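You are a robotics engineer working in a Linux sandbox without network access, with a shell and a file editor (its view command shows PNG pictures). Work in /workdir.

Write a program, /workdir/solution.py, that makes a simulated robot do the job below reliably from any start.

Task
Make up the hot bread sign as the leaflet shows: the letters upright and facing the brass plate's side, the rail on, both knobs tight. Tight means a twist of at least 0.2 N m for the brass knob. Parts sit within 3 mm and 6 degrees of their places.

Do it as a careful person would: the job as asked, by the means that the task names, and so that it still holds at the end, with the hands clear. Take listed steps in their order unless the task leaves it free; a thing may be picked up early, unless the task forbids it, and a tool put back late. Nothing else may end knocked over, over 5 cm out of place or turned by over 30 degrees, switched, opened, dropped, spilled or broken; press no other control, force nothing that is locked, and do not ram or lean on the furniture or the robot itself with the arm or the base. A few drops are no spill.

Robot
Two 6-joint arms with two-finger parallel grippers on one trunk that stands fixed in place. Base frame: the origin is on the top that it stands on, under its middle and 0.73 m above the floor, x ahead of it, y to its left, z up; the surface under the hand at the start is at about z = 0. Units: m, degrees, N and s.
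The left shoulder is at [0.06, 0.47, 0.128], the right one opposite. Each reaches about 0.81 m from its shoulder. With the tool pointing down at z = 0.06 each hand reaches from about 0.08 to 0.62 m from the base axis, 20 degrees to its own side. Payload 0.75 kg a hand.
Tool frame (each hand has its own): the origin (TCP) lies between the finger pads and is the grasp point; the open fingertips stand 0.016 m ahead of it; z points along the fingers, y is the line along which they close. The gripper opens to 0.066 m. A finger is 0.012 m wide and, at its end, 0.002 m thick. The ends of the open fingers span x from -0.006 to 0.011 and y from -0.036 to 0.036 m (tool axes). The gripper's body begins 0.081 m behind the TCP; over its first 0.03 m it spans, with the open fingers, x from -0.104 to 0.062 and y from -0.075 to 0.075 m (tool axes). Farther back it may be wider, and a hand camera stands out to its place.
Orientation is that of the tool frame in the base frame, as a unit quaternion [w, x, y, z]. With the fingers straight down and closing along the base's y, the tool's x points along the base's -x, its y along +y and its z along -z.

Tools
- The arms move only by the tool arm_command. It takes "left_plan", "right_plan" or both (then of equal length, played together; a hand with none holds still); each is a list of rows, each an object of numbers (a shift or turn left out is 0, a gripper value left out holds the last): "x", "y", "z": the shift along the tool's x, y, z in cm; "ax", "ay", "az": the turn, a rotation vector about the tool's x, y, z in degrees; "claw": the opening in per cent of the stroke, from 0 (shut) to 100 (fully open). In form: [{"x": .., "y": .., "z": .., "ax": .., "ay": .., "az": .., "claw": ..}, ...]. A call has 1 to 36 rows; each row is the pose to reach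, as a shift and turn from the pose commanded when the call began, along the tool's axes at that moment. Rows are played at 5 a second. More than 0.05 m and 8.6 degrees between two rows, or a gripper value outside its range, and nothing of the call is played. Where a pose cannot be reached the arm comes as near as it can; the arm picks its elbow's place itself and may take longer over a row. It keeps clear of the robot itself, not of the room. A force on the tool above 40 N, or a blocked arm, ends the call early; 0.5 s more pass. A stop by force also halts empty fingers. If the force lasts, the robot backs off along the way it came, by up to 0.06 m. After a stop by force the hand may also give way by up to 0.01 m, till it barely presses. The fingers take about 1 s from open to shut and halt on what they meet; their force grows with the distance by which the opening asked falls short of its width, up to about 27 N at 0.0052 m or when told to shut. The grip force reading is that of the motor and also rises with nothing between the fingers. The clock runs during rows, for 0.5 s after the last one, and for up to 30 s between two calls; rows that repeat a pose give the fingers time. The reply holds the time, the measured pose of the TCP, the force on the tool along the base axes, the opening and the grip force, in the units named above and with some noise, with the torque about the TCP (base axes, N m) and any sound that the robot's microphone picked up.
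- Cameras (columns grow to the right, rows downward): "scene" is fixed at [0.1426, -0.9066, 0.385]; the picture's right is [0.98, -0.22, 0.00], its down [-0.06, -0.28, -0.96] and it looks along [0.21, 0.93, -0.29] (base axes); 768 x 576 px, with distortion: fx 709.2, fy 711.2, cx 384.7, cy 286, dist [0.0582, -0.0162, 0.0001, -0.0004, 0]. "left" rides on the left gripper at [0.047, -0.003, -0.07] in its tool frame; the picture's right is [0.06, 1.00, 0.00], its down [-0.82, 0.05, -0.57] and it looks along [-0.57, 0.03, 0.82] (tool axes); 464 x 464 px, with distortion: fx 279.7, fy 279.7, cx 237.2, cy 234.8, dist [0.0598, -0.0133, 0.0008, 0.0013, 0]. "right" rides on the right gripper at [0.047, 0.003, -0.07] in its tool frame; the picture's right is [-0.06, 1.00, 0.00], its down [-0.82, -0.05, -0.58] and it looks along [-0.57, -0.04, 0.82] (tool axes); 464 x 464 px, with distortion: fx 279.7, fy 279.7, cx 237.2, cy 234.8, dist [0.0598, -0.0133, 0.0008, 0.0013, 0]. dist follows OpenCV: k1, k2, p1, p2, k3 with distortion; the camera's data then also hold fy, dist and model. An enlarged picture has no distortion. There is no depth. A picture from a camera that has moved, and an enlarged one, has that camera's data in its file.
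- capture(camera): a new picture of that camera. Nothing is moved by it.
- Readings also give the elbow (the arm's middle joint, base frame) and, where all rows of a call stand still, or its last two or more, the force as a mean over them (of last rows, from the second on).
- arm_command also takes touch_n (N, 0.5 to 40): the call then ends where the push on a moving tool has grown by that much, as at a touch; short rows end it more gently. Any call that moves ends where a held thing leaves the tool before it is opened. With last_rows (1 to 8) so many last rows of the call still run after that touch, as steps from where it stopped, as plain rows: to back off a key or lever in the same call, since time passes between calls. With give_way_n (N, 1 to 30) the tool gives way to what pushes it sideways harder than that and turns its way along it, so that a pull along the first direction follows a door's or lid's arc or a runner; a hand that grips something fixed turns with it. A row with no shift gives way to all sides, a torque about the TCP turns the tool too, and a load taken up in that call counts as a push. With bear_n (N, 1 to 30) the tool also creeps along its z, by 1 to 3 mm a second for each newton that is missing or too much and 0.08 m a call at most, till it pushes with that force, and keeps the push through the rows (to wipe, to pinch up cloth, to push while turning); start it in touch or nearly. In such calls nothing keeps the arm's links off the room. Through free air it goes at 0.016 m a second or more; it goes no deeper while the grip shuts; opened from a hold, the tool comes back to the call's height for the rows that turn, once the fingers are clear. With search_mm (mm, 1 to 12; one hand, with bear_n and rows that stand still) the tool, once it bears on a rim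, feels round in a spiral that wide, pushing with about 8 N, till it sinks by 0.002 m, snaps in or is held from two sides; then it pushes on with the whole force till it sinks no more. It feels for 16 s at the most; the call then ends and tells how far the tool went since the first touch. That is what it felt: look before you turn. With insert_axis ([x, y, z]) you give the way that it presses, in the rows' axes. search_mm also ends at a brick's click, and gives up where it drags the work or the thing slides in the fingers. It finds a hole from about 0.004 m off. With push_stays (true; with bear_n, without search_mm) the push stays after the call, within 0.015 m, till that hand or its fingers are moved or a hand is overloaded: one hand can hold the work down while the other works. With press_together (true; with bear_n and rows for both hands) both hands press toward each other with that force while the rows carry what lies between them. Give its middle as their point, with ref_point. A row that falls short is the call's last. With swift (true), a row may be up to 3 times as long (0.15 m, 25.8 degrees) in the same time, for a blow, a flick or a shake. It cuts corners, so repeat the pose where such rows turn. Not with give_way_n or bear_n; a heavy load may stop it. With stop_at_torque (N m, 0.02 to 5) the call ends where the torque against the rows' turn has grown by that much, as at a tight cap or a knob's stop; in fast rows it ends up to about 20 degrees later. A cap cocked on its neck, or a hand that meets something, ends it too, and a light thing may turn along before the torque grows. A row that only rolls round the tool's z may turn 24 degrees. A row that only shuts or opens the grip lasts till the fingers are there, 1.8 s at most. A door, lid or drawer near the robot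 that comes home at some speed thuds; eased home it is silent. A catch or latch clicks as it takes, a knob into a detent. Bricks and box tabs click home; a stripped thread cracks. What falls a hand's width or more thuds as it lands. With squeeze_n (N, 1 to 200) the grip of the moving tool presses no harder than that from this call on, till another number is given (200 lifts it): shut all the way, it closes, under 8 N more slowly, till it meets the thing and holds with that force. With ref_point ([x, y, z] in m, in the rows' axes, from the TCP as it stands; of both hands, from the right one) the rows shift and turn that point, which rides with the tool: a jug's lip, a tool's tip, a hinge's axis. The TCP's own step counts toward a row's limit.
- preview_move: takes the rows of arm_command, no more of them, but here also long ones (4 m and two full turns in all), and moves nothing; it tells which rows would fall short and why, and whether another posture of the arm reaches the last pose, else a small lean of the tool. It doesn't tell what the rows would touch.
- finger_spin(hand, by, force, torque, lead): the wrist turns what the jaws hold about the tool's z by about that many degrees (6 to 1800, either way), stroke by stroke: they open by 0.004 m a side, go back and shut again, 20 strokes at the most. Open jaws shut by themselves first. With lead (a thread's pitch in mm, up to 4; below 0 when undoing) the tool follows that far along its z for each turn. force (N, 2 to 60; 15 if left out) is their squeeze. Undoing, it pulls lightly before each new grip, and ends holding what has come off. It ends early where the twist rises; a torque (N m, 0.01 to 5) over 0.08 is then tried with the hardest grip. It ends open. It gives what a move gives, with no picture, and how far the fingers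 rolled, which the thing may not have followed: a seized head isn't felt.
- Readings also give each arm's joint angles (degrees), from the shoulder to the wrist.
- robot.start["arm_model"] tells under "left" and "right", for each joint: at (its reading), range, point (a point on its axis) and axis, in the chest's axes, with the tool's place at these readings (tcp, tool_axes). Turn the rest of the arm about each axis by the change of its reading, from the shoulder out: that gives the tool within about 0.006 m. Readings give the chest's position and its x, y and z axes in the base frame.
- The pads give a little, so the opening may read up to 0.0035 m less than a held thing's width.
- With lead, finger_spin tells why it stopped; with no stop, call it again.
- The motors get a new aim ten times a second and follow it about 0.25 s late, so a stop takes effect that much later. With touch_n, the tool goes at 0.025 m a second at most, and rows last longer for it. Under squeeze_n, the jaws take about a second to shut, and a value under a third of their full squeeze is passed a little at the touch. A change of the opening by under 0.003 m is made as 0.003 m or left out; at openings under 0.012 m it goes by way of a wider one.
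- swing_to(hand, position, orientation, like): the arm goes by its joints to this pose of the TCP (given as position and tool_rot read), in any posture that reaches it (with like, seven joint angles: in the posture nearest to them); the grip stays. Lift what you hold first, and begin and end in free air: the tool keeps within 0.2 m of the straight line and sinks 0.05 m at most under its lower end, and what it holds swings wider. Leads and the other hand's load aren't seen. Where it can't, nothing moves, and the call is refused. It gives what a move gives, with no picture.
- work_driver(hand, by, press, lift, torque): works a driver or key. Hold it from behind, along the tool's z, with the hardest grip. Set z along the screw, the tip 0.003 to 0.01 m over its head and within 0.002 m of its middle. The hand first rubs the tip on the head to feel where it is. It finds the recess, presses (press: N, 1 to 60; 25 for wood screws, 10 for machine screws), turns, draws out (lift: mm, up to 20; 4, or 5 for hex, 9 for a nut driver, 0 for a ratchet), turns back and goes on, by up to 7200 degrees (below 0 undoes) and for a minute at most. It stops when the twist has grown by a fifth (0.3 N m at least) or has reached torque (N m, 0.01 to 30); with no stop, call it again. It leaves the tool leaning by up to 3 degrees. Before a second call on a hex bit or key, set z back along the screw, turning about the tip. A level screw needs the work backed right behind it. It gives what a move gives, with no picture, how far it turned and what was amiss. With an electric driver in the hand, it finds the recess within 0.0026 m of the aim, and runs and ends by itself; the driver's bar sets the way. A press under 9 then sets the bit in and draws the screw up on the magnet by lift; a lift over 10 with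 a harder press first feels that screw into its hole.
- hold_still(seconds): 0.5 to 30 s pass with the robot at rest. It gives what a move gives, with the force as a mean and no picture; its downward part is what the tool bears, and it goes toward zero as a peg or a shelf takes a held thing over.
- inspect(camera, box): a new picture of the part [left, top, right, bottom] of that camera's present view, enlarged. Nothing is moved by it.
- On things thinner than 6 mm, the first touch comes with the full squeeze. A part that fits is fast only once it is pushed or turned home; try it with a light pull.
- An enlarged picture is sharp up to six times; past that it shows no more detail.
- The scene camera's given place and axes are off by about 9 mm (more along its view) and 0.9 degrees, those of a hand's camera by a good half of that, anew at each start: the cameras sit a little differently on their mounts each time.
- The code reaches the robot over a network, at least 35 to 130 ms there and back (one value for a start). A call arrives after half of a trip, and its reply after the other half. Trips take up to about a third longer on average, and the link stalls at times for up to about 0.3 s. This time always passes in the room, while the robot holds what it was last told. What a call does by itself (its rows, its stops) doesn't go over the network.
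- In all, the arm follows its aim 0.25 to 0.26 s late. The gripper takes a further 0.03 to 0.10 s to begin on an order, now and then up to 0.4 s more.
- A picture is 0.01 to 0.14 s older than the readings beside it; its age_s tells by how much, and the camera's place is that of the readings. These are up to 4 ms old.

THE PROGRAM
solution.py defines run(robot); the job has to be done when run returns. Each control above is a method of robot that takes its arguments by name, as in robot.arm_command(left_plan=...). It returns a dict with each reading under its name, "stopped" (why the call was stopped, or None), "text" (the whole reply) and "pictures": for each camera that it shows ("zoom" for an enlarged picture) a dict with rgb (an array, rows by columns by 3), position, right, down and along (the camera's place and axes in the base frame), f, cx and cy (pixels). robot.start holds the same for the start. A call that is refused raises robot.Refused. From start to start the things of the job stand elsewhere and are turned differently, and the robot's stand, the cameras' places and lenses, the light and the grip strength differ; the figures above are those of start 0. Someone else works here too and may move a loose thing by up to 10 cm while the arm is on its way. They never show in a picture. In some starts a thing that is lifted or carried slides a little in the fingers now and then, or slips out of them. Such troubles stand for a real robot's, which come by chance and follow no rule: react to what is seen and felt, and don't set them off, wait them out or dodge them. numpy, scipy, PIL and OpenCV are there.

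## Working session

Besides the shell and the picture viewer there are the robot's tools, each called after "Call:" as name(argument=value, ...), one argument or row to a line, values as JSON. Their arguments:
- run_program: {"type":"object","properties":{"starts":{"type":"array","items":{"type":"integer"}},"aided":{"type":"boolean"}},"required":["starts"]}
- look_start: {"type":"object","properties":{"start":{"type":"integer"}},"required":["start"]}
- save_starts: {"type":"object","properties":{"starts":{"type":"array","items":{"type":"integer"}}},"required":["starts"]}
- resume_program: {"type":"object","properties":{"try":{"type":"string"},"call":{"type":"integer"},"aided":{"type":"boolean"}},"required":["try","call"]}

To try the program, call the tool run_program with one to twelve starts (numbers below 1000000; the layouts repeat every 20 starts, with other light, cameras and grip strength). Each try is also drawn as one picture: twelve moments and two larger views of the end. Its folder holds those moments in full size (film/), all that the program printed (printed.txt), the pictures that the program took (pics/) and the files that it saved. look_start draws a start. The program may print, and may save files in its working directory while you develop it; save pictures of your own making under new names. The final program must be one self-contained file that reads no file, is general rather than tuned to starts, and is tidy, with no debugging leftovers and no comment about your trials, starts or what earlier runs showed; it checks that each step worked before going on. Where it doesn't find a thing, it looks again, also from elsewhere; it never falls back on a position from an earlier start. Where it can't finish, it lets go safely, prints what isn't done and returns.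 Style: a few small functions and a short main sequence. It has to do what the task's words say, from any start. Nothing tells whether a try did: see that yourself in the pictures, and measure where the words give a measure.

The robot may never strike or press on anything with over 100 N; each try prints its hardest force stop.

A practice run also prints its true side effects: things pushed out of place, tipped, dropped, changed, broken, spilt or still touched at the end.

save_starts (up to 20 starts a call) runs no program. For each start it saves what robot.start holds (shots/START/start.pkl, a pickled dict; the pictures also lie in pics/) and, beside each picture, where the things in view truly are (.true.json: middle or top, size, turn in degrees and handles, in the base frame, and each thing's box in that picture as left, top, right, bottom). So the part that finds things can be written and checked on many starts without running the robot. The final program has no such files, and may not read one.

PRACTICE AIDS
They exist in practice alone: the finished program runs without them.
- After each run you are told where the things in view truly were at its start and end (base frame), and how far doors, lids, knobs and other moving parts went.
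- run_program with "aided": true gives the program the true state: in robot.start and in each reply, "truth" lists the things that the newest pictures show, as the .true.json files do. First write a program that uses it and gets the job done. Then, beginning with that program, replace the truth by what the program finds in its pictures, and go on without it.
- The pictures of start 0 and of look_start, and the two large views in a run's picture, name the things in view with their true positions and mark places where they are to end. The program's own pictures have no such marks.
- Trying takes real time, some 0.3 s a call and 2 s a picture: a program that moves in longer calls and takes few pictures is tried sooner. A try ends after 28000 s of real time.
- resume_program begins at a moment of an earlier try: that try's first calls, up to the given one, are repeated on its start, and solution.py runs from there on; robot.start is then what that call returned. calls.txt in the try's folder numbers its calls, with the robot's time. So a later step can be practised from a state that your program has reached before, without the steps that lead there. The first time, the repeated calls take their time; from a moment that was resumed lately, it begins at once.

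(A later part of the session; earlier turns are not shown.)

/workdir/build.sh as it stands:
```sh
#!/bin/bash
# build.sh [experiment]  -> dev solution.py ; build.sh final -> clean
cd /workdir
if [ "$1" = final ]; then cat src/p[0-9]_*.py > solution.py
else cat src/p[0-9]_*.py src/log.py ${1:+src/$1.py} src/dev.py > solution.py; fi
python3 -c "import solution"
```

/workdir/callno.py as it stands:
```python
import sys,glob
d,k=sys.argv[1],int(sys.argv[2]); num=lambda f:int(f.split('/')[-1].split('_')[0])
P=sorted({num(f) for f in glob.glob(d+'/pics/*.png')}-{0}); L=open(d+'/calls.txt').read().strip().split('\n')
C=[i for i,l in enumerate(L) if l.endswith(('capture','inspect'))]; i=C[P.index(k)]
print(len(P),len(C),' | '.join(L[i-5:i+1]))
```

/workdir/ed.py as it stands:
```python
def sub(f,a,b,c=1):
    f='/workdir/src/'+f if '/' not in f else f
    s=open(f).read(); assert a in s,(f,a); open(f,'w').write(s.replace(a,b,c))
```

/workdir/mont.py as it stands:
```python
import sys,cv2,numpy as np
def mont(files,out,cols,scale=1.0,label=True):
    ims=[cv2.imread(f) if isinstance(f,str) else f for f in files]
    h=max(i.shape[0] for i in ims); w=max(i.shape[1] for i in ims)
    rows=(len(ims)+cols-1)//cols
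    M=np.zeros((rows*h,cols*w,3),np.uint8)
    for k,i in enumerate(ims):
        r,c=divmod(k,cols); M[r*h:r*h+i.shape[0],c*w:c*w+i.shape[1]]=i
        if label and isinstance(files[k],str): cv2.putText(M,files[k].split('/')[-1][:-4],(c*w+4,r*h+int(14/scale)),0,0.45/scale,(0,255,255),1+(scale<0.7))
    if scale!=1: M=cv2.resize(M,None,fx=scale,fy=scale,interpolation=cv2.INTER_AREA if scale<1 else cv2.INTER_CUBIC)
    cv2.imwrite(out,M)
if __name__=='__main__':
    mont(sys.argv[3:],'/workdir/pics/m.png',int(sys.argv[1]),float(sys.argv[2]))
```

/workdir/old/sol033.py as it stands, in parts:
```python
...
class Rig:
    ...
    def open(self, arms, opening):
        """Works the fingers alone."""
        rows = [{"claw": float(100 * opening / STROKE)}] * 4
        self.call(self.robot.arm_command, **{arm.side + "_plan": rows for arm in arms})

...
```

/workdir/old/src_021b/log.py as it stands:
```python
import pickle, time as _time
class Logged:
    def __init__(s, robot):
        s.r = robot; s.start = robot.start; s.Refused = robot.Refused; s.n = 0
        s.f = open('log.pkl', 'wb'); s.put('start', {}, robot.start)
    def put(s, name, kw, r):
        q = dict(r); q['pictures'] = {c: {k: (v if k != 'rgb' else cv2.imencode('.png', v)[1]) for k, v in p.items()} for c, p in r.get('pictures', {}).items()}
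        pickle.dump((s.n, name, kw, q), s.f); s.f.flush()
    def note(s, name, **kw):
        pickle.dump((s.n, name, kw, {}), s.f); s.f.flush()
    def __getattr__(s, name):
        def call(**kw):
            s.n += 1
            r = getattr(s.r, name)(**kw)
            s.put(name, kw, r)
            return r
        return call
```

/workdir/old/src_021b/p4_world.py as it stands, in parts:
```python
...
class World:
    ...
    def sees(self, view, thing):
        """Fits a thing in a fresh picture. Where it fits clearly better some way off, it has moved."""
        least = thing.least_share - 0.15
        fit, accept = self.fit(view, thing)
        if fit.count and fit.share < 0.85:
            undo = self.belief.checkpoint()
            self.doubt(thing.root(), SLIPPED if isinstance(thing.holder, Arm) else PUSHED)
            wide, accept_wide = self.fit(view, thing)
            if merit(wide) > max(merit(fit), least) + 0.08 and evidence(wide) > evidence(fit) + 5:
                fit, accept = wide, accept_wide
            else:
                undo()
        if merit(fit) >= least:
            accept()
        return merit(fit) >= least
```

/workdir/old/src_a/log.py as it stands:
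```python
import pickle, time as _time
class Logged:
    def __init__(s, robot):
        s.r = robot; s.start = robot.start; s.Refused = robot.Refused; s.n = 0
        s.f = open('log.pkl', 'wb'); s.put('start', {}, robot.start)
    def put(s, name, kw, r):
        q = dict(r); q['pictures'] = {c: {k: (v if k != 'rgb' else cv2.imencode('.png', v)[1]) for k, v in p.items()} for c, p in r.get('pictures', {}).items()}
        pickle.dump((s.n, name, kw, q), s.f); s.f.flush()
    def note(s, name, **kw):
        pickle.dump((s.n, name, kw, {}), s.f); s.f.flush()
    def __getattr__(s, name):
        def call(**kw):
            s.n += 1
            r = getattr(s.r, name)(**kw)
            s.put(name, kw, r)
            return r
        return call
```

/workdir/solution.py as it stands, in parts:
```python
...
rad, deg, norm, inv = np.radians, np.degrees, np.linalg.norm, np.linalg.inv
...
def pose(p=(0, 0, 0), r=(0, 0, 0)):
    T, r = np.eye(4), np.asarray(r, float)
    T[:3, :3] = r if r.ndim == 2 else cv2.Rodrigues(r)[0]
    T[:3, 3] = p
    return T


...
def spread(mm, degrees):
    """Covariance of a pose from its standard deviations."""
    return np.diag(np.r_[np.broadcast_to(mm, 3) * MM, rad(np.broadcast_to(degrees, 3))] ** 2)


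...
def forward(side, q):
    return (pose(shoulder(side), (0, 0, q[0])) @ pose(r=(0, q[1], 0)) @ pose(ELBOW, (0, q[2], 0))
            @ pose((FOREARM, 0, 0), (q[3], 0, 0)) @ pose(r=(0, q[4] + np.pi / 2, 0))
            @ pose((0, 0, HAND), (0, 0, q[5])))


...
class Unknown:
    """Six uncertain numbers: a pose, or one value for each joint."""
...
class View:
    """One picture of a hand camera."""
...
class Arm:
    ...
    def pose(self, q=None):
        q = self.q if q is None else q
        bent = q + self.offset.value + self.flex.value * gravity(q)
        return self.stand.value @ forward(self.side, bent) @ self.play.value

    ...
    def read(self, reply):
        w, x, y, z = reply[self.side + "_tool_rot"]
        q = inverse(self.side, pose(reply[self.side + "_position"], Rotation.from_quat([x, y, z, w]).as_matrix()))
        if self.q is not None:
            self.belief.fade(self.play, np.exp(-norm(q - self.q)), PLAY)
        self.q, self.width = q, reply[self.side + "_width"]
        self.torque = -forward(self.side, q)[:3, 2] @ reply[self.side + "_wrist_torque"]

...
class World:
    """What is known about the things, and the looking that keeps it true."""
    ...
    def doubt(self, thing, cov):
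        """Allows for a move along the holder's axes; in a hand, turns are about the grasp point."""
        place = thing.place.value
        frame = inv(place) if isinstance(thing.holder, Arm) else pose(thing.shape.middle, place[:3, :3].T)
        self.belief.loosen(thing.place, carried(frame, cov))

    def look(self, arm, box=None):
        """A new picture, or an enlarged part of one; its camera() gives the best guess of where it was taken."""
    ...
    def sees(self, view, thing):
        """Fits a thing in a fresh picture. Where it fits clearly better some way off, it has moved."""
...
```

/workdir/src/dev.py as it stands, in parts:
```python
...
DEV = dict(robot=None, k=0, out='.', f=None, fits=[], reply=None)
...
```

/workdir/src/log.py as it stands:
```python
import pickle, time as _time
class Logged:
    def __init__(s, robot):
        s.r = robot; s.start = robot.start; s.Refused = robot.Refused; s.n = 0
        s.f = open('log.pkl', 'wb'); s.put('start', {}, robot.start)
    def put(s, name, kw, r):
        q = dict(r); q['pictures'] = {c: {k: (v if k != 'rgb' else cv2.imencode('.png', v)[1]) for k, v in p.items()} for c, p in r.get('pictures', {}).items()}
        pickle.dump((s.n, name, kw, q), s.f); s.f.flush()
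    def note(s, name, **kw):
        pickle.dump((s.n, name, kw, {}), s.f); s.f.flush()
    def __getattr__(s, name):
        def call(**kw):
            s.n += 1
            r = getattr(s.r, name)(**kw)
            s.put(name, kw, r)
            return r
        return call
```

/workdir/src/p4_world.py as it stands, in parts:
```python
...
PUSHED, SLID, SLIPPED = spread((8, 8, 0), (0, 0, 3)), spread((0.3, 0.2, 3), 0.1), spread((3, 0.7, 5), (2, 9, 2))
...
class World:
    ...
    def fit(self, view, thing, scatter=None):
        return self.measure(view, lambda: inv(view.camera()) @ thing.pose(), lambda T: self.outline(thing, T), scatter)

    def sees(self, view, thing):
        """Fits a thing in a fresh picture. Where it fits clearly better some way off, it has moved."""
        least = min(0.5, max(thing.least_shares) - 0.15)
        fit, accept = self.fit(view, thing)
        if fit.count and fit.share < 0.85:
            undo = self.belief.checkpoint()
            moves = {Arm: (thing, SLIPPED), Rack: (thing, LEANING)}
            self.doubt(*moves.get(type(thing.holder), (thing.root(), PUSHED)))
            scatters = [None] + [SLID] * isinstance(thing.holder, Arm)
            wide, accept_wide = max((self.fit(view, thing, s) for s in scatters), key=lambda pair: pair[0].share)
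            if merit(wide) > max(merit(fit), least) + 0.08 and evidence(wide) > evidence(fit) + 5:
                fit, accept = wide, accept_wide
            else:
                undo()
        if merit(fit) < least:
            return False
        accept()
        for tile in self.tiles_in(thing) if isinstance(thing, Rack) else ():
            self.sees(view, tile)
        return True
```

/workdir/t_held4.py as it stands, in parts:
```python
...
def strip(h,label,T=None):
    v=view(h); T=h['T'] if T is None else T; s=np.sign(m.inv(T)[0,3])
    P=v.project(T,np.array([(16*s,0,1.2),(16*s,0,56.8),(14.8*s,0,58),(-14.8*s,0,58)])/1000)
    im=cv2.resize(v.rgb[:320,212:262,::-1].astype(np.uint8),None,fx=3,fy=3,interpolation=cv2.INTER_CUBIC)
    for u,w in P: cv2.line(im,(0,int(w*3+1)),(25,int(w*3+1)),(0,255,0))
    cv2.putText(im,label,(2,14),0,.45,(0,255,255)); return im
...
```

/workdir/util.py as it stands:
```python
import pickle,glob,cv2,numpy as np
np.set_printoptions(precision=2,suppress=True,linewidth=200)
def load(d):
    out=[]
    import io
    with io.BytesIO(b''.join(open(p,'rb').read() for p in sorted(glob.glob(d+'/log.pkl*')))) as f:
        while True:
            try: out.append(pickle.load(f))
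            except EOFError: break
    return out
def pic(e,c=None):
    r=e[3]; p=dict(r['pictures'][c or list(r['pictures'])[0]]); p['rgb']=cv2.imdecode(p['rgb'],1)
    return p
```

View /workdir/pics/m.png

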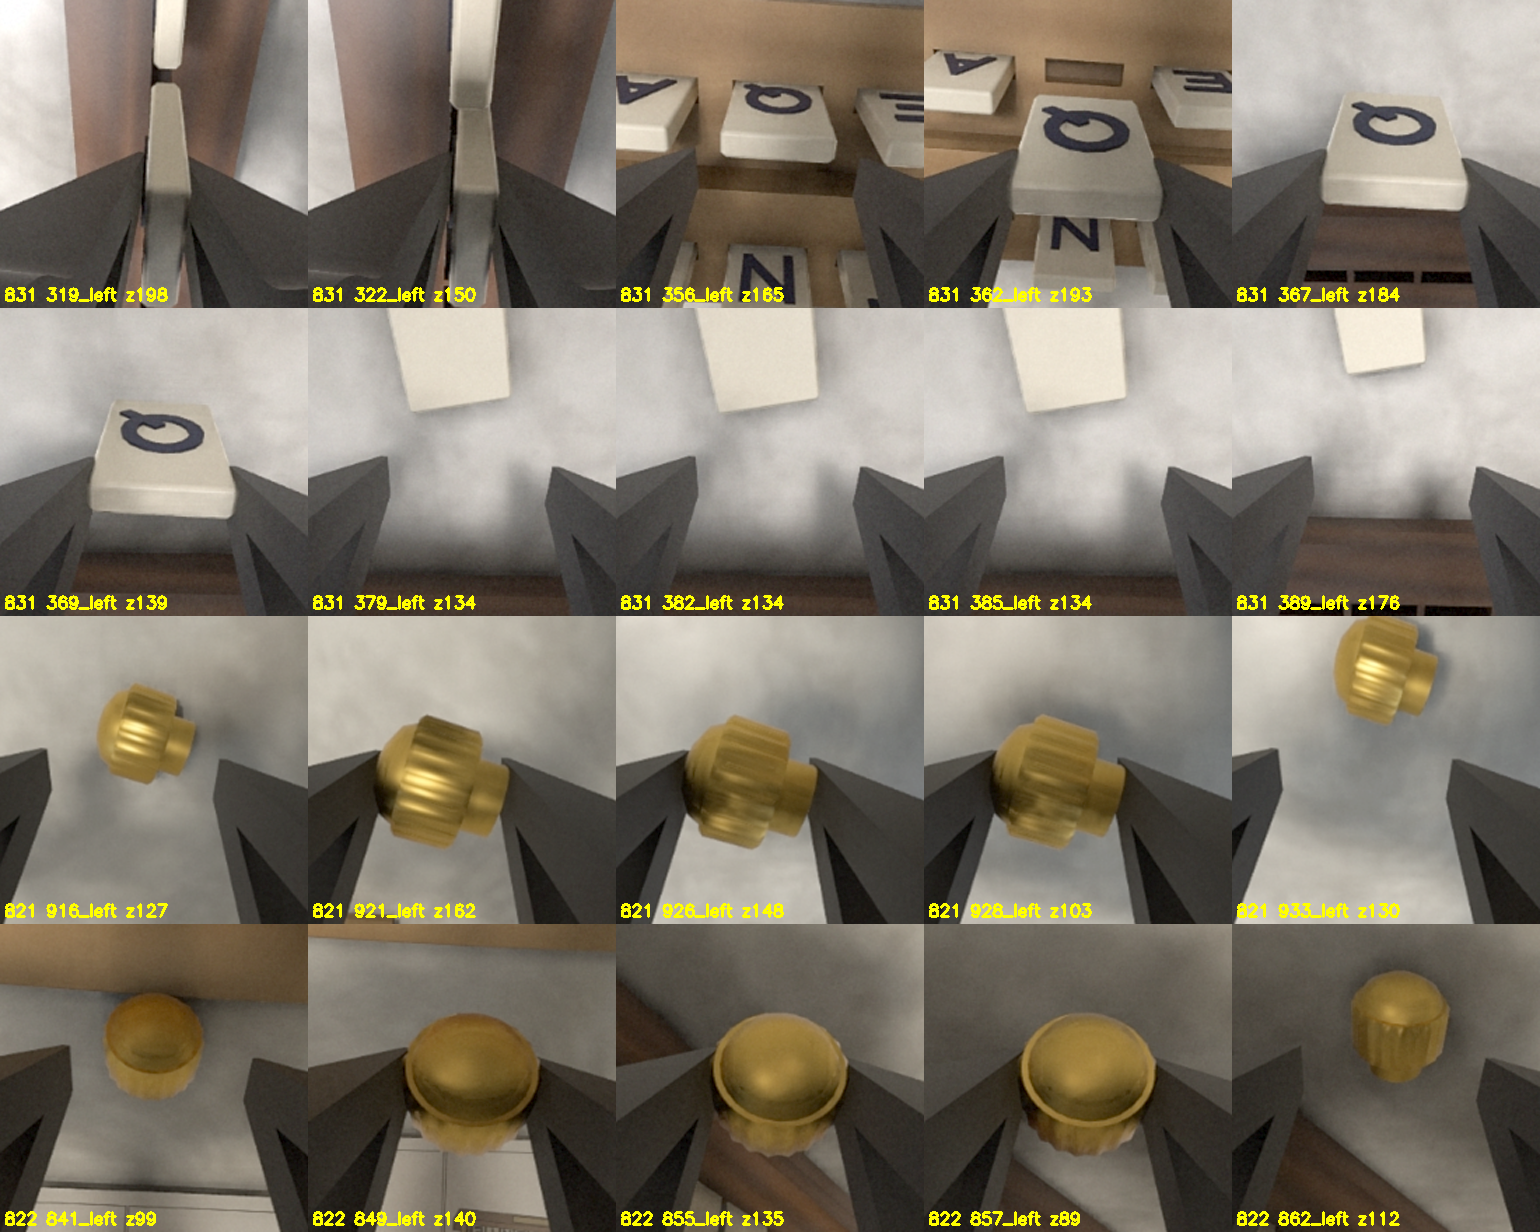

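```bash
cd /workdir && python3 callno.py runs/062_start831 369; python3 callno.py runs/062_start831 379; cat runs/062_start831/pics/369_left.json; cat > t_edge.py <<'EOF'
import sys,glob,json,types,os
from util import *
from mont import mont
num=lambda f:int(f.split('/')[-1].split('_')[0])
S=load('runs/060_start47231')[0]; R0=dict(S[3]); P0=pic(S,'left')
def picture(f):
    p=json.load(open(f[:-4]+'.json')); p['rgb']=cv2.imread(f)[...,::-1]; return p
class Bot:
    replay=True; start=R0; n=0
    class Refused(Exception): pass
    def swing_to(s,**k): return R0
    def capture(s,camera): return {'pictures':{camera:s.p}}
def trial(m,d,ns,ims=None):
    b=Bot(); os.makedirs('/tmp/edge',exist_ok=True); m.DEV.update(robot=b,out='/tmp/edge',f=sys.stdout)
    w=m.World(b); arm=w.rig.arms[0]; arm.lens=m.inv(m.forward('left',arm.q))@m.View(P0).reading
    for f in sorted(glob.glob(d+'/pics/*left.png'),key=num)[1:6]:
        if not arm.knows_fingers: b.p=picture(f); w.look(arm)
    t=w.tiles[0]; t.letter='Q'; arm.width=.031; arm.load=t
    arm.grip=m.Unknown(m.pose((.003,0,.058),m.Rotation.from_euler('xyz',(180,0,-90),True).as_matrix())); t.holder,t.place=arm,arm.grip
    w.doubt(t,m.spread((1,.6,1),(1,1.5,.7))); print(d,arm.knows_fingers)
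    for n in ns:
        b.p=picture(f'{d}/pics/{n:03d}_left.png'); b.n=n; v=w.look(arm); w.sees(v,t)
        if ims is not None: ims.append(v.img[200:560,290:650])
if __name__=='__main__':
    m=types.ModuleType('sol'); exec(open('solution.py').read(),m.__dict__); ims=[]
    trial(m,'runs/062_start831',(362,367,369),ims)
    d='runs/053_start47231'; z=[num(f) for f in sorted(glob.glob(d+'/pics/*zoom*.png'),key=num) if num(f)>250][0]
    F=[num(f) for f in sorted(glob.glob(d+'/pics/*left.png'),key=num) if num(f)<z and json.load(open(f[:-4]+'.json'))['position'][2]<.25]
    print(F[-9:]); trial(m,d,F[-7:-4],ims)
    mont(ims,'pics/m.png',3,1.3)
EOF
./build.sh; python3 t_edge.py
```

```text
277 277 323 464.7 s arm_command | 324 465.4 s swing_to | 325 466.8 s arm_command | 326 466.9 s capture | 327 469.2 s arm_command | 328 469.2 s capture
277 277 332 473.8 s arm_command | 333 474.8 s arm_command | 334 475.8 s arm_command | 335 476.6 s arm_command | 336 477.9 s arm_command | 337 478.0 s capture
{"position": [0.0926, -0.0023, 0.1397], "right": [-0.0893, 0.996, 0.0035], "down": [0.8142, 0.071, 0.5762], "along": [0.5736, 0.0543, -0.8173], "f": 279.7, "cx": 237.2, "cy": 234.8, "fy": 279.7, "dist": [0.0598, -0.0133, 0.0008, 0.0013, 0], "model": "radial", "age_s": 0.091}runs/062_start831 True
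362 l sees tile 0.99/61 d[-0. -2.2 -0.5] [-0.5 0. -0.1] -> [5.1 0. 58.5] [179.5 -0. -90. ]
367 l sees tile 0.75/61 0.95/76 0.95/63 d[0. 0.1 -0.2] [-0. -0. 0.1] -> [5.1 0. 58.7] [179.5 -0. -90. ]
369 l sees tile 0.60/61 0.96/76 0.86/57 d[-0.4 2.9 -13.3] [4.1 0.6 0.2] -> [2.3 0.4 72. ] [-176.4 -0.6 -90.2]
[330, 364, 371, 377, 379, 383, 386, 389, 393]
runs/053_start47231 True
371 l sees tile 1.00/59 d[-0.1 -0.3 0.1] [-0.3 0.1 0.1] -> [3.3 0.1 57.9] [179.7 -0.1 -90.1]
377 l sees tile 0.41/59 0.92/70 1.00/64 d[-0.1 1. -5.8] [-1. 0.4 0.3] -> [2.3 0.3 63.6] [178.7 -0.5 -90.5]
379 l sees tile 1.00/64 d[0. 0. -0.] [0. -0.1 -0.2] -> [2.2 0.2 63.7] [178.7 -0.4 -90.3]
```

View /workdir/pics/m.png

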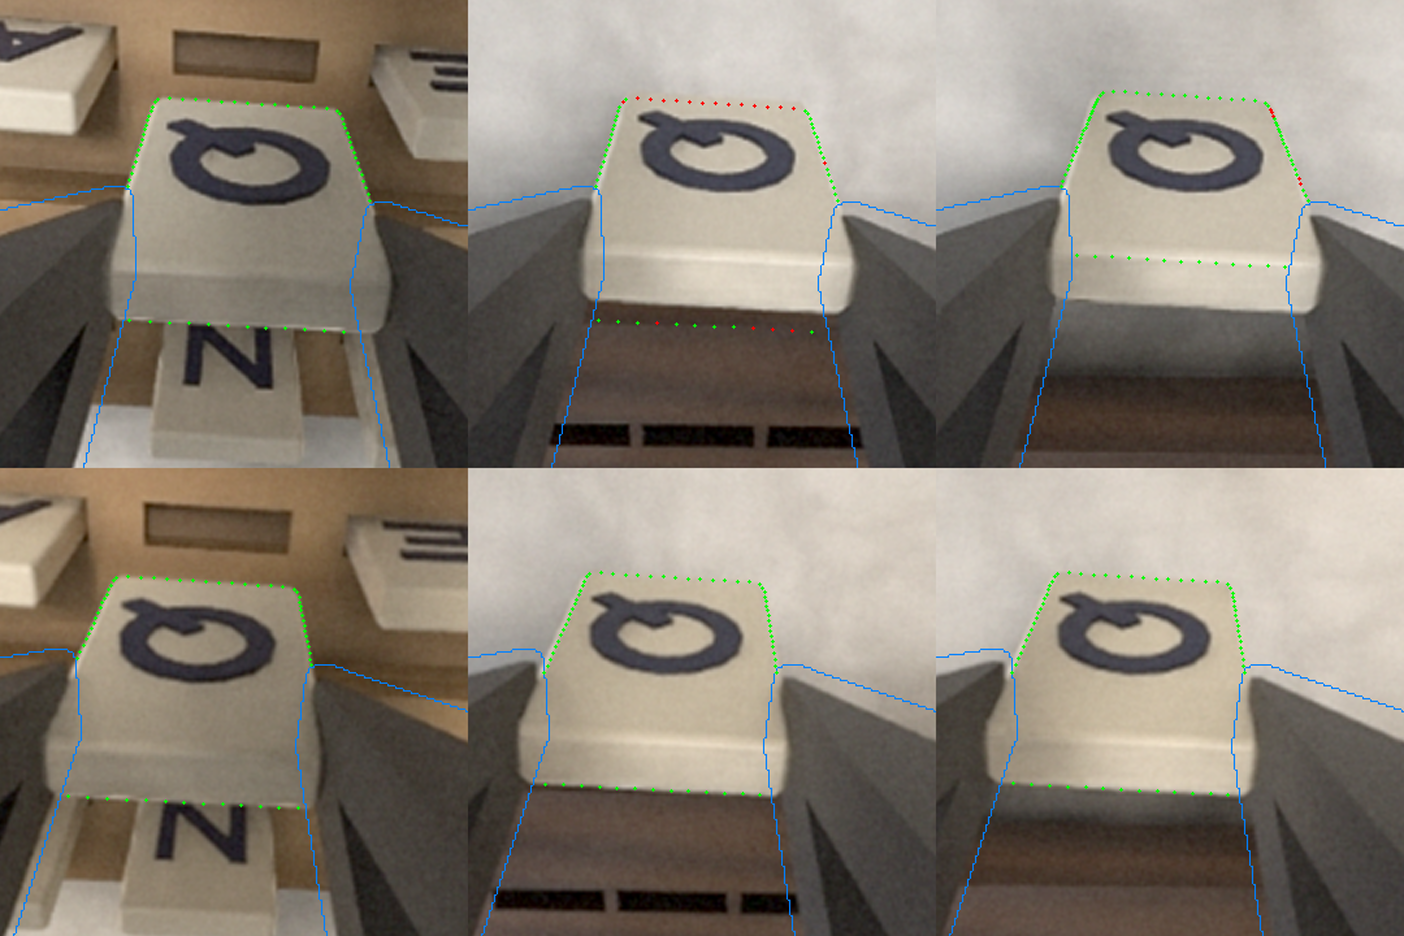

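```bash
cd /workdir && python3 - <<'EOF'
from ed import sub
sub('p4_world.py','''            scatters = [None] + [SLID] * isinstance(thing.holder, Arm)
            wide, accept_wide = max((self.fit(view, thing, s) for s in scatters), key=lambda pair: pair[0].share)
''','''            wide, accept_wide = self.fit(view, thing)
''')
EOF
./build.sh; cat > t_edge2.py <<'EOF'
from t_edge import *
import t_edge,io,contextlib,re
m=types.ModuleType('sol'); exec(open('solution.py').read(),m.__dict__); m.overlay=lambda *a,**k:None
def blue(f):
    im=cv2.imread(f)[150:195,205:265].astype(float); return ((im[...,0]>im[...,2]*1.08)&(im.mean(2)<.5*np.percentile(im.mean(2),80))).mean()
def cases():
    for d in sorted(glob.glob('runs/04[6-9]*')+glob.glob('runs/05[0-3]*')+glob.glob('runs/06*')):
        if int(d.split('start')[1])%20 not in (7,10,11,15,17): continue
        F=sorted(glob.glob(d+'/pics/*left.png'),key=num); Z=[json.load(open(f[:-4]+'.json'))['position'][2] for f in F]
        for i in range(len(F)-2):
            if .18<Z[i]<.205 and .175<Z[i+1]<.2 and .13<Z[i+2]<.16 and min(blue(f) for f in F[i:i+3])>.1: yield d,[num(f) for f in F[i:i+3]]
C=list(cases()); print(len(C))
sees=m.World.sees
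for sig in map(float,sys.argv[1:]):
    def s2(w,v,t):
        if m.DEV['robot'].n!=first: w.doubt(t,m.spread((.2,.1,sig),.1))
        return sees(w,v,t)
    m.World.sees=s2; print('SIG',sig)
    for d,ns in C:
        first=ns[0]; o=io.StringIO()
        with contextlib.redirect_stdout(o): trial(m,d,ns)
        L=o.getvalue().strip().split('\n')[1:]
        print(d[5:],' | '.join(re.sub(r'.*tile (.*?) (d\[.*)?-> \[(\S+) +\S+ +(\S+) *\] \[(\S+).*',r'\1 \4 \5',l) for l in L))
EOF
export OMP_NUM_THREADS=1 OPENBLAS_NUM_THREADS=1; python3 t_edge2.py 4; python3 - <<'EOF'
import glob,re,numpy as np
M=[];S=[]
for f in glob.glob('/workdir/runs/0[456]*/dev.txt'):
    L=open(f).read().split('\n')
    for i,l in enumerate(L[:-2]):
        if 'PUSH' in l and 'settle' in L[i-1] and 'PUSH' in L[i+1] and 'let go' in L[i+2] and int(L[i+1].split()[0])==int(l.split()[0])+1:
            g=[[float(x) for x in re.split('[ ,]+',t.strip())] for t in re.findall(r'\[([-\d., e+]+)\]',l)]; M.append(g[0][2])
print(len(M),np.percentile(M,(1,10,50,80,90,95,99)))
EOF
```

```text
27
SIG 4.0
046_start331 0.98/60 58. -179.9 | 0.99/60 58.3 -180. | 0.98/60 58.3 -179.9
046_start331 0.99/60 58.2 179.7 | 1.00/62 60.9 179.6 | 0.97/62 61.1 179.6
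049_start187 1.00/59 57.4 -179.9 | 0.95/59 57.5 -179.9 | 0.95/59 57.5 -180.
050_start407 1.00/58 57.9 -179.6 | 0.99/59 58.6 -179.6 | 0.98/59 59. -179.7
050_start417 1.00/58 57.7 -180. | 0.96/58 57.6 -179.9 | 0.97/58 57.7 -179.9
052_start511 1.00/58 57.6 -180. | 0.98/61 61.4 -180. | 0.77/62 1.00/63 64.3 179.1
052_start511 1.00/58 57.7 -179.9 | 0.95/58 58. -180. | 0.88/58 58.4 179.9
052_start515 1.00/59 57.1 179.4 | 0.98/63 60.9 179.5 | 0.92/63 61.2 179.5
053_start260450 1.00/58 57.4 179.7 | 1.00/58 58.2 179.6 | 1.00/58 58.7 179.6
053_start777777 1.00/58 57.6 179.9 | 0.97/58 57.4 179.9 | 0.92/58 57.5 180.
053_start8815 1.00/58 58.2 179.6 | 0.96/58 58.3 179.6 | 0.93/58 58.5 179.5
060_start515 1.00/60 57.5 179.7 | 0.98/64 62.5 179.7 | 0.84/64 0.94/72 62.8 179.7
060_start777777 1.00/59 57.4 179.8 | 0.95/59 57.1 179.9 | 0.92/59 57.1 179.9
061_start511 1.00/58 57.7 -179.9 | 1.00/58 58.2 -180. | 1.00/58 58.4 -180.
061_start515 1.00/59 57. 179.4 | 0.98/59 56.8 179.5 | 0.91/59 56.9 179.5
061_start717 1.00/58 57.8 179.9 | 0.98/58 57.8 179.9 | 0.93/59 57.8 179.9
061_start777777 1.00/59 57.9 179.7 | 0.97/60 57.7 179.8 | 0.91/59 57.8 179.7
061_start8815 1.00/56 57.4 179.8 | 0.93/56 57.3 179.8 | 0.98/56 57.4 179.8
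062_start827 1.00/58 57.8 -179.9 | 0.96/58 58.4 -179.9 | 0.94/59 59.2 180.
062_start830 1.00/59 57.7 179.8 | 1.00/59 58.5 179.7 | 1.00/59 59. 179.6
062_start831 0.99/61 58.5 179.5 | 0.95/65 63.1 179.5 | 0.89/66 63.5 179.5
062_start831 1.00/58 57.5 179.7 | 1.00/59 58. 179.6 | 1.00/59 58.4 179.5
063_start12347 1.00/58 57.3 179.9 | 0.99/58 57.7 179.8 | 0.92/59 58. 179.7
063_start64010 0.99/58 57.8 -179.6 | 1.00/59 58.7 -179.7 | 1.00/59 59.4 -179.8
063_start935 1.00/59 58. 179.9 | 0.98/59 58. 179.9 | 0.90/59 58.3 179.9
063_start937 1.00/59 57.9 -179.9 | 0.98/59 57.8 -179.9 | 0.88/59 57.8 -179.9
063_start987651 1.00/59 57.4 179.8 | 0.95/61 60.1 179.8 | 0.90/61 60.4 179.9
507 [-2.4484 -1.296  -0.37    0.138   0.354   0.587   1.271 ]
```

```bash
cd /workdir && ls && cat build.sh && cat ed.py && wc -l src/*.py && grep -n "SLID" -r src/*.py
```

```text
build.sh
callno.py
crop.py
data.py
ed.py
endstate.py
events.py
fin.py
fine.py
found.pkl
geo.py
held
hid.py
hid2.py
hid3.py
hid4.py
hid5.py
hid6.py
hid7.py
hid8.py
home.py
ins.py
ins2.py
ktilt.py
mock.py
mont.py
old
pecks.py
pics
plan.py
rel0.py
rel1.py
replay.py
runs
shots
slides.py
solution.py
splitlogs.sh
src
start0
summ.py
t152.py
t_astray.py
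t_col.py
t_crease.py
t_crease2.py
t_down.py
t_edge.py
t_edge2.py
t_eval.py
t_ex.py
t_ex2.py
t_find.py
t_fing.py
t_fing2.py
t_fing3.py
t_fingers.py
t_fric.py
t_graze.py
t_graze2.py
t_grip.py
t_held.py
t_held2.py
t_held3.py
t_held4.py
t_held5.py
t_knob.py
t_kstat.py
t_kv.py
t_leaf.py
t_lean.py
t_let.py
t_railg.py
t_rb.py
t_read.py
t_shade.py
t_short.py
t_side.py
t_slid.py
t_sp.py
t_starts.py
t_tilt.py
t_tilt2.py
t_tone.py
tight.py
tr.py
tr2.py
turns.py
turns2.py
util.py
wide.py
#!/bin/bash
# build.sh [experiment]  -> dev solution.py ; build.sh final -> clean
cd /workdir
if [ "$1" = final ]; then cat src/p[0-9]_*.py > solution.py
else cat src/p[0-9]_*.py src/log.py ${1:+src/$1.py} src/dev.py > solution.py; fi
python3 -c "import solution"
def sub(f,a,b,c=1):
    f='/workdir/src/'+f if '/' not in f else f
    s=open(f).read(); assert a in s,(f,a); open(f,'w').write(s.replace(a,b,c))
    40 src/audit.py
   124 src/dev.py
     1 src/e0.py
    37 src/e1.py
    16 src/e10.py
    18 src/e11.py
     8 src/e12.py
    17 src/e13.py
    25 src/e14.py
    47 src/e15.py
    24 src/e16.py
    26 src/e17.py
    40 src/e18.py
    35 src/e19.py
    39 src/e2.py
    55 src/e20.py
    18 src/e21.py
     7 src/e22.py
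    48 src/e3.py
    20 src/e4.py
     7 src/e5.py
    46 src/e6.py
    36 src/e7.py
    17 src/e8.py
    16 src/e9.py
    76 src/kin.py
    17 src/log.py
    15 src/mv0.py
   203 src/p1_math.py
   282 src/p2_shapes.py
   222 src/p3_arm.py
   288 src/p4_world.py
   177 src/p5_plan.py
   228 src/p6_find.py
   416 src/p7_job.py
    40 src/seed.py
   109 src/vis0.py
  2840 total
src/dev.py:84:    if r: say('SLIDE', part.name, fmt(part.pose()), {k: fmt(g) for k, g in r[0].items()}, fmt(r[1]))
src/p4_world.py:172:PUSHED, SLID, SLIPPED = spread((8, 8, 0), (0, 0, 3)), spread((0.3, 0.2, 3), 0.1), spread((3, 0.7, 5), (2, 9, 2))
```

```bash
cd /workdir && cat src/p7_job.py
```

```text
# ---------------------------------------------------------------- handling parts

GENTLY = dict(push=(0, 0, 0))


def stays_put(world, arm, thing):
    """Measures where a thing is now, unless it has gone from where it was."""
    before, view = apply(thing.pose(), thing.shape.points), world.look(arm)
    undo = world.belief.checkpoint()
    if world.sees(view, thing) and norm(apply(thing.pose(), thing.shape.points) - before, axis=1).max() < 0.008:
        return True
    undo()
    return False


def watch(world, arm, thing):
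    if not stays_put(world, arm, thing):
        raise Trouble(f"the {thing.name} is no longer where it was")


def gripping(arm):
    return abs(arm.width - span(arm.load, inv(arm.grip.value))) < 0.003


def check_grip(arms):
    if not all(map(gripping, arms)):
        raise Trouble(f"the fingers do not hold the {arms[0].load.name}")


def reach(world, part, hold):
    """Brings the open fingers round a part, looking at it on the way."""
    rig, landmark = world.rig, part.holder if isinstance(part.holder, Rack) else part
    arms = [arm for arm in rig.arms if arm.side in hold]
    park(rig, but=[arms[0], part.holder])
    for arm in arms:
        grip = hold[arm.side]
        arm.grip = Unknown(inv(grip))
        fly(rig, arm, part.pose() @ grip @ shift(z=-90) @ inv(grip), opening=opening_for(part, grip))
        watch(world, arm, landmark)
    rig.back(arms, 35, part.pose())
    for arm in arms:
        watch(world, arm, landmark)
    rig.settle(arms, part.pose(), (1, 1, 1.5))
    return arms


def shut(world, arms, part):
    """Shuts the fingers on a part, which centres it between them."""
    world.rig.stay(arms, opening=0)
    T = part.pose()
    world.belief.fix(part.place)
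    for arm in arms:
        off = (inv(arm.pose()) @ T @ inv(arm.grip.value))[:3, 3]
        arm.load, arm.grip = part, Unknown(pose(off * (1, 0, 1)) @ arm.grip.value)
        part.holder, part.place = arm, arm.grip
        world.doubt(part, spread((1, 0.6, 1), (1, 1.5, 0.7)))
    check_grip(arms)


def let_go(world, arms):
    world.rig.stay(arms, opening=opening_for(arms[0].load, inv(arms[0].grip.value)))
    for arm in arms:
        world.belief.fix(arm.grip)
        arm.load = None


def leave(world, arms, part):
    """Draws the open fingers back from a part and checks that it has stayed."""
    world.rig.back(arms, 40)
    for arm in arms:
        watch(world, arm, part)


def take(world, part, hold):
    """Grips a part, lifts it clear and measures how it sits in the fingers."""
    arms = reach(world, part, hold)
    part.last_pose = part.pose()
    shut(world, arms, part)
    if isinstance(part, Knob):  # which may lie right under an arm's shoulder
        world.rig.back(arms, 70, **GENTLY)
    else:
        world.rig.lift(arms, shift(z=25), 5, **GENTLY)
        world.rig.lift(arms, shift(z=-25) @ part.lift)
    check_grip(arms)
    for arm in arms:
        world.sees(world.look(arm), part)
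    return arms


def carry(rig, arms, T):
    if len(arms) == 1:
        park(rig, but=arms)
        fly(rig, arms[0], T)
    rig.move(arms, T)
    check_grip(arms)


def release(world, arms, T):
    """Lets go of a part on the table. A tile that keels over against a finger is stood up again."""
    part = arms[0].load
    let_go(world, arms)
    for _ in range(3):
        world.put(part, None, T, part.slack(2, 2))
        if not isinstance(part, Tile) or stays_put(world, arms[0], part) and abs(part.pose()[2, 1] - T[2, 1]) < 0.06:
            return
        for opening in (0, arms[0].width):
            world.rig.stay(arms, opening=opening)


def touch_down(rig, arms, T):
    """Lowers a part until the table holds the hand back."""
    rig.settle(arms, shift(z=4) @ T, 1.5)
    for goal in (shift(z=-beyond) @ T for beyond in range(2, 14, 2)):
        rig.move(arms, goal, 1.5, **GENTLY)
        if any(goal[2, :3] @ arm.miss(goal) > 1 for arm in arms):
            return


def set_down(world, arms, T):
    rig, part = world.rig, arms[0].load
    carry(rig, arms, part.lift @ T)
    for above in (part.lift, shift(z=15)):
        rig.settle(arms, above @ T, 4)
        for arm in arms:
            view = world.look(arm)
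            world.sees(view, world.base)
            world.sees(view, part)
    touch_down(rig, arms, T)
    release(world, arms, T)
    leave(world, arms, part)


def put_aside(world, arms):
    """Puts the part on a free spot, upright or else as it lay; the rail may also go on its rest."""
    part, hold = arms[0].load, {arm.side: inv(arm.grip.value) for arm in arms}
    obstacles = world.poses(but=part)
    as_it_lay = part.shape.lying(pose(r=part.last_pose[:3, :3])) * int(part.last_pose[2, 2] < 0.8)
    spots = free_spots(part, obstacles, part.rests[:1] + as_it_lay)
    next_holds = part.seating_holds + part.righting_holds()
    if part is world.rail and world.rest.known():
        spots += [(0, world.rest.pose() @ shift(z=REST_TOP) @ turn(z=yaw)) for yaw in (0, 180)]
    spot = cheapest(spots, lambda spot: effort(part, hold, spot[1], obstacles)
                    + min(effort(part, next_hold, spot[1], obstacles) for next_hold in next_holds))
    if spot is None:
        raise Trouble(f"there is no room to put the {part.name} down")
    set_down(world, arms, spot[1])


def pluck(world, part, hold):
    put_aside(world, take(world, part, hold))
    part.astray = True


def drag(world, part, hold, T):
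    arms = reach(world, part, hold)
    shut(world, arms, part)
    world.rig.move(arms, shift(z=1) @ T, 6, **GENTLY)
    let_go(world, arms)
    world.put(part, None, T, PUSHED)
    world.rig.back(arms, 60)
    world.sees(world.look(arms[0]), part)


def turn_upright(world, part, first, second, T):
    """One hand lifts a part that lies on its side or back. The other takes it over by its top and puts it down."""
    rig, keep_level = world.rig, part is world.rail
    giver = take(world, part, first)
    carry(rig, giver, rolled(T, part.last_pose) if keep_level else T)
    rig.move(giver, T)
    taker = reach(world, part, second)
    shut(world, taker, part)
    let_go(world, giver)
    rig.back(giver, 90)
    park(rig, but=taker)
    rig.move(taker, rolled(T, np.eye(4)) if keep_level else T)
    put_aside(world, taker)


# ---------------------------------------------------------------- making up the sign

NUDGES = [(s * x, s * y) for x, y in ((0, 0), (1.4, 0), (0, 1.2), (1.4, 1.2), (1.4, -1.2), (2.8, 0)) for s in (-1, 1)]
WIGGLE = [turn(z=45 * k) @ shift(1 + 0.08 * k) @ turn(z=2.5 * np.cos(rad(90 * k)) - 45 * k) for k in range(16)]
JOLTED, SEATED = spread((0.5, 0.5, 0), (0, 0, 0.2)), spread((0.3, 0.3, 0.7), 0.3)
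TIGHT = 0.245  # N m, with the wrist's own friction


def cocked(world, arm, knob):
    """Whether a push has tipped the knob in the fingers instead of taking it onto its post."""
    world.doubt(knob, SLIPPED)
    return not world.sees(world.look(arm), knob) or knob.pose()[2, 2] < np.cos(rad(9))


def insert(world, arms, seat):
    """Lowers the part into its seat in the base. Where it lands on the rim, it is lifted and aimed anew."""
    rig, base, part = world.rig, world.base, arms[0].load

    def mouth(x, y, z):
        return base.pose() @ shift(x, y, z + part.depth) @ seat

    def sunk():
        return min(-arm.miss(mouth(0, 0, 0))[2] for arm in arms)

    def take_aim():
        check_grip(arms)
        world.doubt(base, JOLTED)
        for arm in arms:
            view = world.look(arm)
            world.sees(view, base)
            if part.looseness is not None:
                world.doubt(part, part.looseness)
                if not world.sees(view, part):
                    raise Trouble(f"the {part.name} has slipped in the fingers")

    carry(rig, arms, mouth(0, 0, part.hover))
    world.doubt(base, JOLTED)
    for arm in arms:
        watch(world, arm, base)
    for nudge in NUDGES:
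        take_aim()
        rig.settle(arms, mouth(*nudge, 6), (1, 1, 2), tries=2)
        take_aim()
        rig.settle(arms, mouth(*nudge, 2), (part.aim, part.aim, 1.5))
        rig.move(arms, mouth(*nudge, -5.5), 1.5, **GENTLY)
        if sunk() < 3.5 and isinstance(part, Tile):
            rig.trace(arms, [mouth(*nudge, -5) @ T for T in WIGGLE + [shift()]], **GENTLY)
        if sunk() > 3.5:
            rig.move(arms, mouth(*nudge, -part.depth - 2), 2.5, **GENTLY)
        home = sunk() > part.depth - part.leeway
        tipped = isinstance(part, Knob) and cocked(world, arms[0], part)
        if home and not tipped:
            return check_grip(arms)
        rig.lift(arms, shift(z=sunk() + 6), 4, **GENTLY)
        rig.move(arms, mouth(0, 0, part.hover))
    raise Trouble(f"the {part.name} does not go in")


def bring(world, part, hold, goal, stops):
    """Takes a part to a stop on the table, or into the base."""
    seat = inv(world.base.pose()) @ goal
    arms = take(world, part, hold)
    if stops:
        set_down(world, arms, goal)
        return
    insert(world, arms, seat)
    let_go(world, arms)
    world.put(part, world.base, seat, SEATED)
    world.doubt(world.base, JOLTED)
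    if isinstance(part, Tile):  # Seen edge on, it would look much the same upright and on its side.
        world.rig.back(arms, 40)
        review(world, part, trusted=True)
    else:
        leave(world, arms, part)


def advance(world, part):
    """Takes a part one step toward its seat: rights it, moves it on or frees it."""
    for planner, action in ((meeting, turn_upright), (route, bring), (slide, drag), (way_out, pluck)):
        if plan := planner(world, part):
            part.failed_holds.append(plan[0])
            action(world, part, *plan)
            part.failed_holds.pop()
            return
    raise Trouble(f"the {part.name} cannot be gripped where it lies")


def sits_in(world, part, seat):
    off = inv(world.base.pose() @ seat) @ part.pose()
    return norm(off[:2, 3]) < 3 * MM and -9 < off[2, 3] / MM < part.leeway and norm(rotvec(off)) < rad(20)


def install(world, part):
    for _ in range(8):
        locate(world, [world.base, part.root()])
        for seat in part.seats:
            if sits_in(world, part, seat):
                sunk = min(0, (inv(world.base.pose() @ seat) @ part.pose())[2, 3])
                return world.put(part, world.base, seat @ pose((0, 0, sunk)))
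        advance(world, part)
    raise Trouble(f"the {part.name} gets no nearer to its seat")


def stroke(rig, arm):
    """Turns the knob, pressing on it, as far as the wrist goes. Where the twist rises, gives three readings of it."""
    twists = []
    rig.stay([arm], opening=0)
    rig.stay([arm], push=(0, 0, -7))
    while arm.q[5] < rad(140) and len(twists) < 3 and arm.width > KNOB.size[0] - 0.0014:
        rig.roll(arm, 8 if twists else 22)
        if twists or arm.torque > 0.18:
            twists.append(arm.torque)
    return twists


def fasten(world, knob):
    """Sets a knob on its post and screws it down, gripping it anew for each stroke, until it is tight on the rail."""
    install(world, knob)
    rig, base, post, firm = world.rig, world.base, knob.place.value[:2, 3], 0
    hold = min(knob.turning_holds, key=lambda hold: effort(knob, hold, knob.pose(), world.poses(but=knob)))
    world.doubt(knob, SEATED)
    [arm] = reach(world, knob, hold)
    for _ in range(16):
        if not firm or arm.q[5] > rad(60):
            rig.roll(arm, -158 - deg(arm.q[5]))
            rig.anchor([arm])
        place = inv(base.pose()) @ arm.tip()
        world.put(knob, base, pose((*post, knob.place.value[2, 3])) @ turn(z=heading(place)), SEATED)
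        world.doubt(base, JOLTED)
        watch(world, arm, knob)
        rig.settle([arm], knob.pose(), (0.6, 0.6, 1.2), tries=4)
        height = arm.tip()[2, 3]
        twists = stroke(rig, arm)
        knob.place.value = shift(z=np.clip((arm.tip()[2, 3] - height) / MM, -0.85, 0)) @ knob.place.value
        rig.stay([arm], opening=opening_for(knob, hold[arm.side]))
        if knob.place.value[2, 3] < (RAIL_TOP + 2.5) * MM:
            firm += sum(twist > TIGHT for twist in twists)
        if firm >= 3:
            return leave(world, [arm], knob)
    raise Trouble("the knob does not come tight")


# ---------------------------------------------------------------- the job

ATTEMPTS = 12


def draw_back(world):
    """Gets the hands away from whatever they touch. A part that is no longer between the fingers is lost."""
    rig = world.rig
    for arm in rig.arms:
        part = arm.load
        if part and not gripping(arm):
            let_go(world, [arm])
            if not any(other.load is part for other in rig.arms):
                world.lose(part)
        elif not part:
            rig.stay([arm], opening=min(arm.width + 0.01, STROKE))
    with suppress(Trouble):
        rig.back(rig.arms, 50)


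def recover(world, parts, trust_base):
    """Frees the hands and looks anew at the base and at the parts in hand."""
    draw_back(world)
    for thing in dict.fromkeys([*set(parts) & {world.rail}, world.base, *(part.root() for part in parts), *parts]):
        if holding := [arm for arm in world.rig.arms if arm.load is thing]:
            put_aside(world, holding)
        else:
            review(world, thing, trusted=trust_base if thing is world.base else isinstance(thing.holder, Thing))


def persist(world, step, *parts):
    """Does a step, and tries it again after a setback."""
    for attempt in range(ATTEMPTS):
        try:
            if attempt:
                recover(world, parts, trust_base=attempt % 3 > 0)
            return step(world, *parts)
        except Trouble as trouble:
            print("Setback:", trouble)
    raise Trouble("too many setbacks")


def survey(world):
    """Finds the things on the table and reads the letters."""
    locate(world, [world.base])
    for arm in world.rig.arms:
        calibrate(world, arm)
    find(world, [world.leaflet, world.rail, world.rest, *world.racks, *world.knobs])
    locate(world, [world.rail, *world.racks, *world.knobs])
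    read_racks(world)


def set_letters(world):
    persist(world, survey)
    for letter, x in zip(WORD, SLOT_X):
        slot = apply(world.base.pose(), (x * MM, 0, 0))
        tile = min((tile for tile in world.tiles if tile.letter == letter and not tile.seats),
                   key=lambda tile: norm(tile.centre() - slot))
        tile.seats = [shift(x, 0, SLOT_FLOOR)]
        persist(world, install, tile)


def put_rail_on(world):
    persist(world, install, world.rail)


def screw_knobs_on(world):
    posts = sorted((-POST_X, POST_X), key=lambda x: (world.base.pose() @ shift(x))[1, 3])
    for knob, x in zip(sorted(world.knobs, key=lambda knob: knob.centre()[1]), posts):
        knob.seats = [shift(x, 0, POST_TIP - knob.depth) @ turn(z=yaw) for yaw in ANY_YAW]
        persist(world, fasten, knob)


def stand_down(world):
    """Puts down whatever the hands still hold and takes them clear."""
    holding = [arm for arm in world.rig.arms if arm.load]
    with suppress(Trouble):
        if holding:
            put_aside(world, holding)
    with suppress(Trouble):
        draw_back(world)
        park(world.rig)


def run(robot):
    world = World(robot)
    to_do = {"the letters": set_letters, "the rail": put_rail_on, "the knobs": screw_knobs_on}
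    try:
        for name, step in list(to_do.items()):
            step(world)
            del to_do[name]
    except Exception as trouble:  # Whatever has gone wrong, the hands must be freed.
        print(f"Not done: {', '.join(to_do)} ({trouble}).")
    stand_down(world)
```

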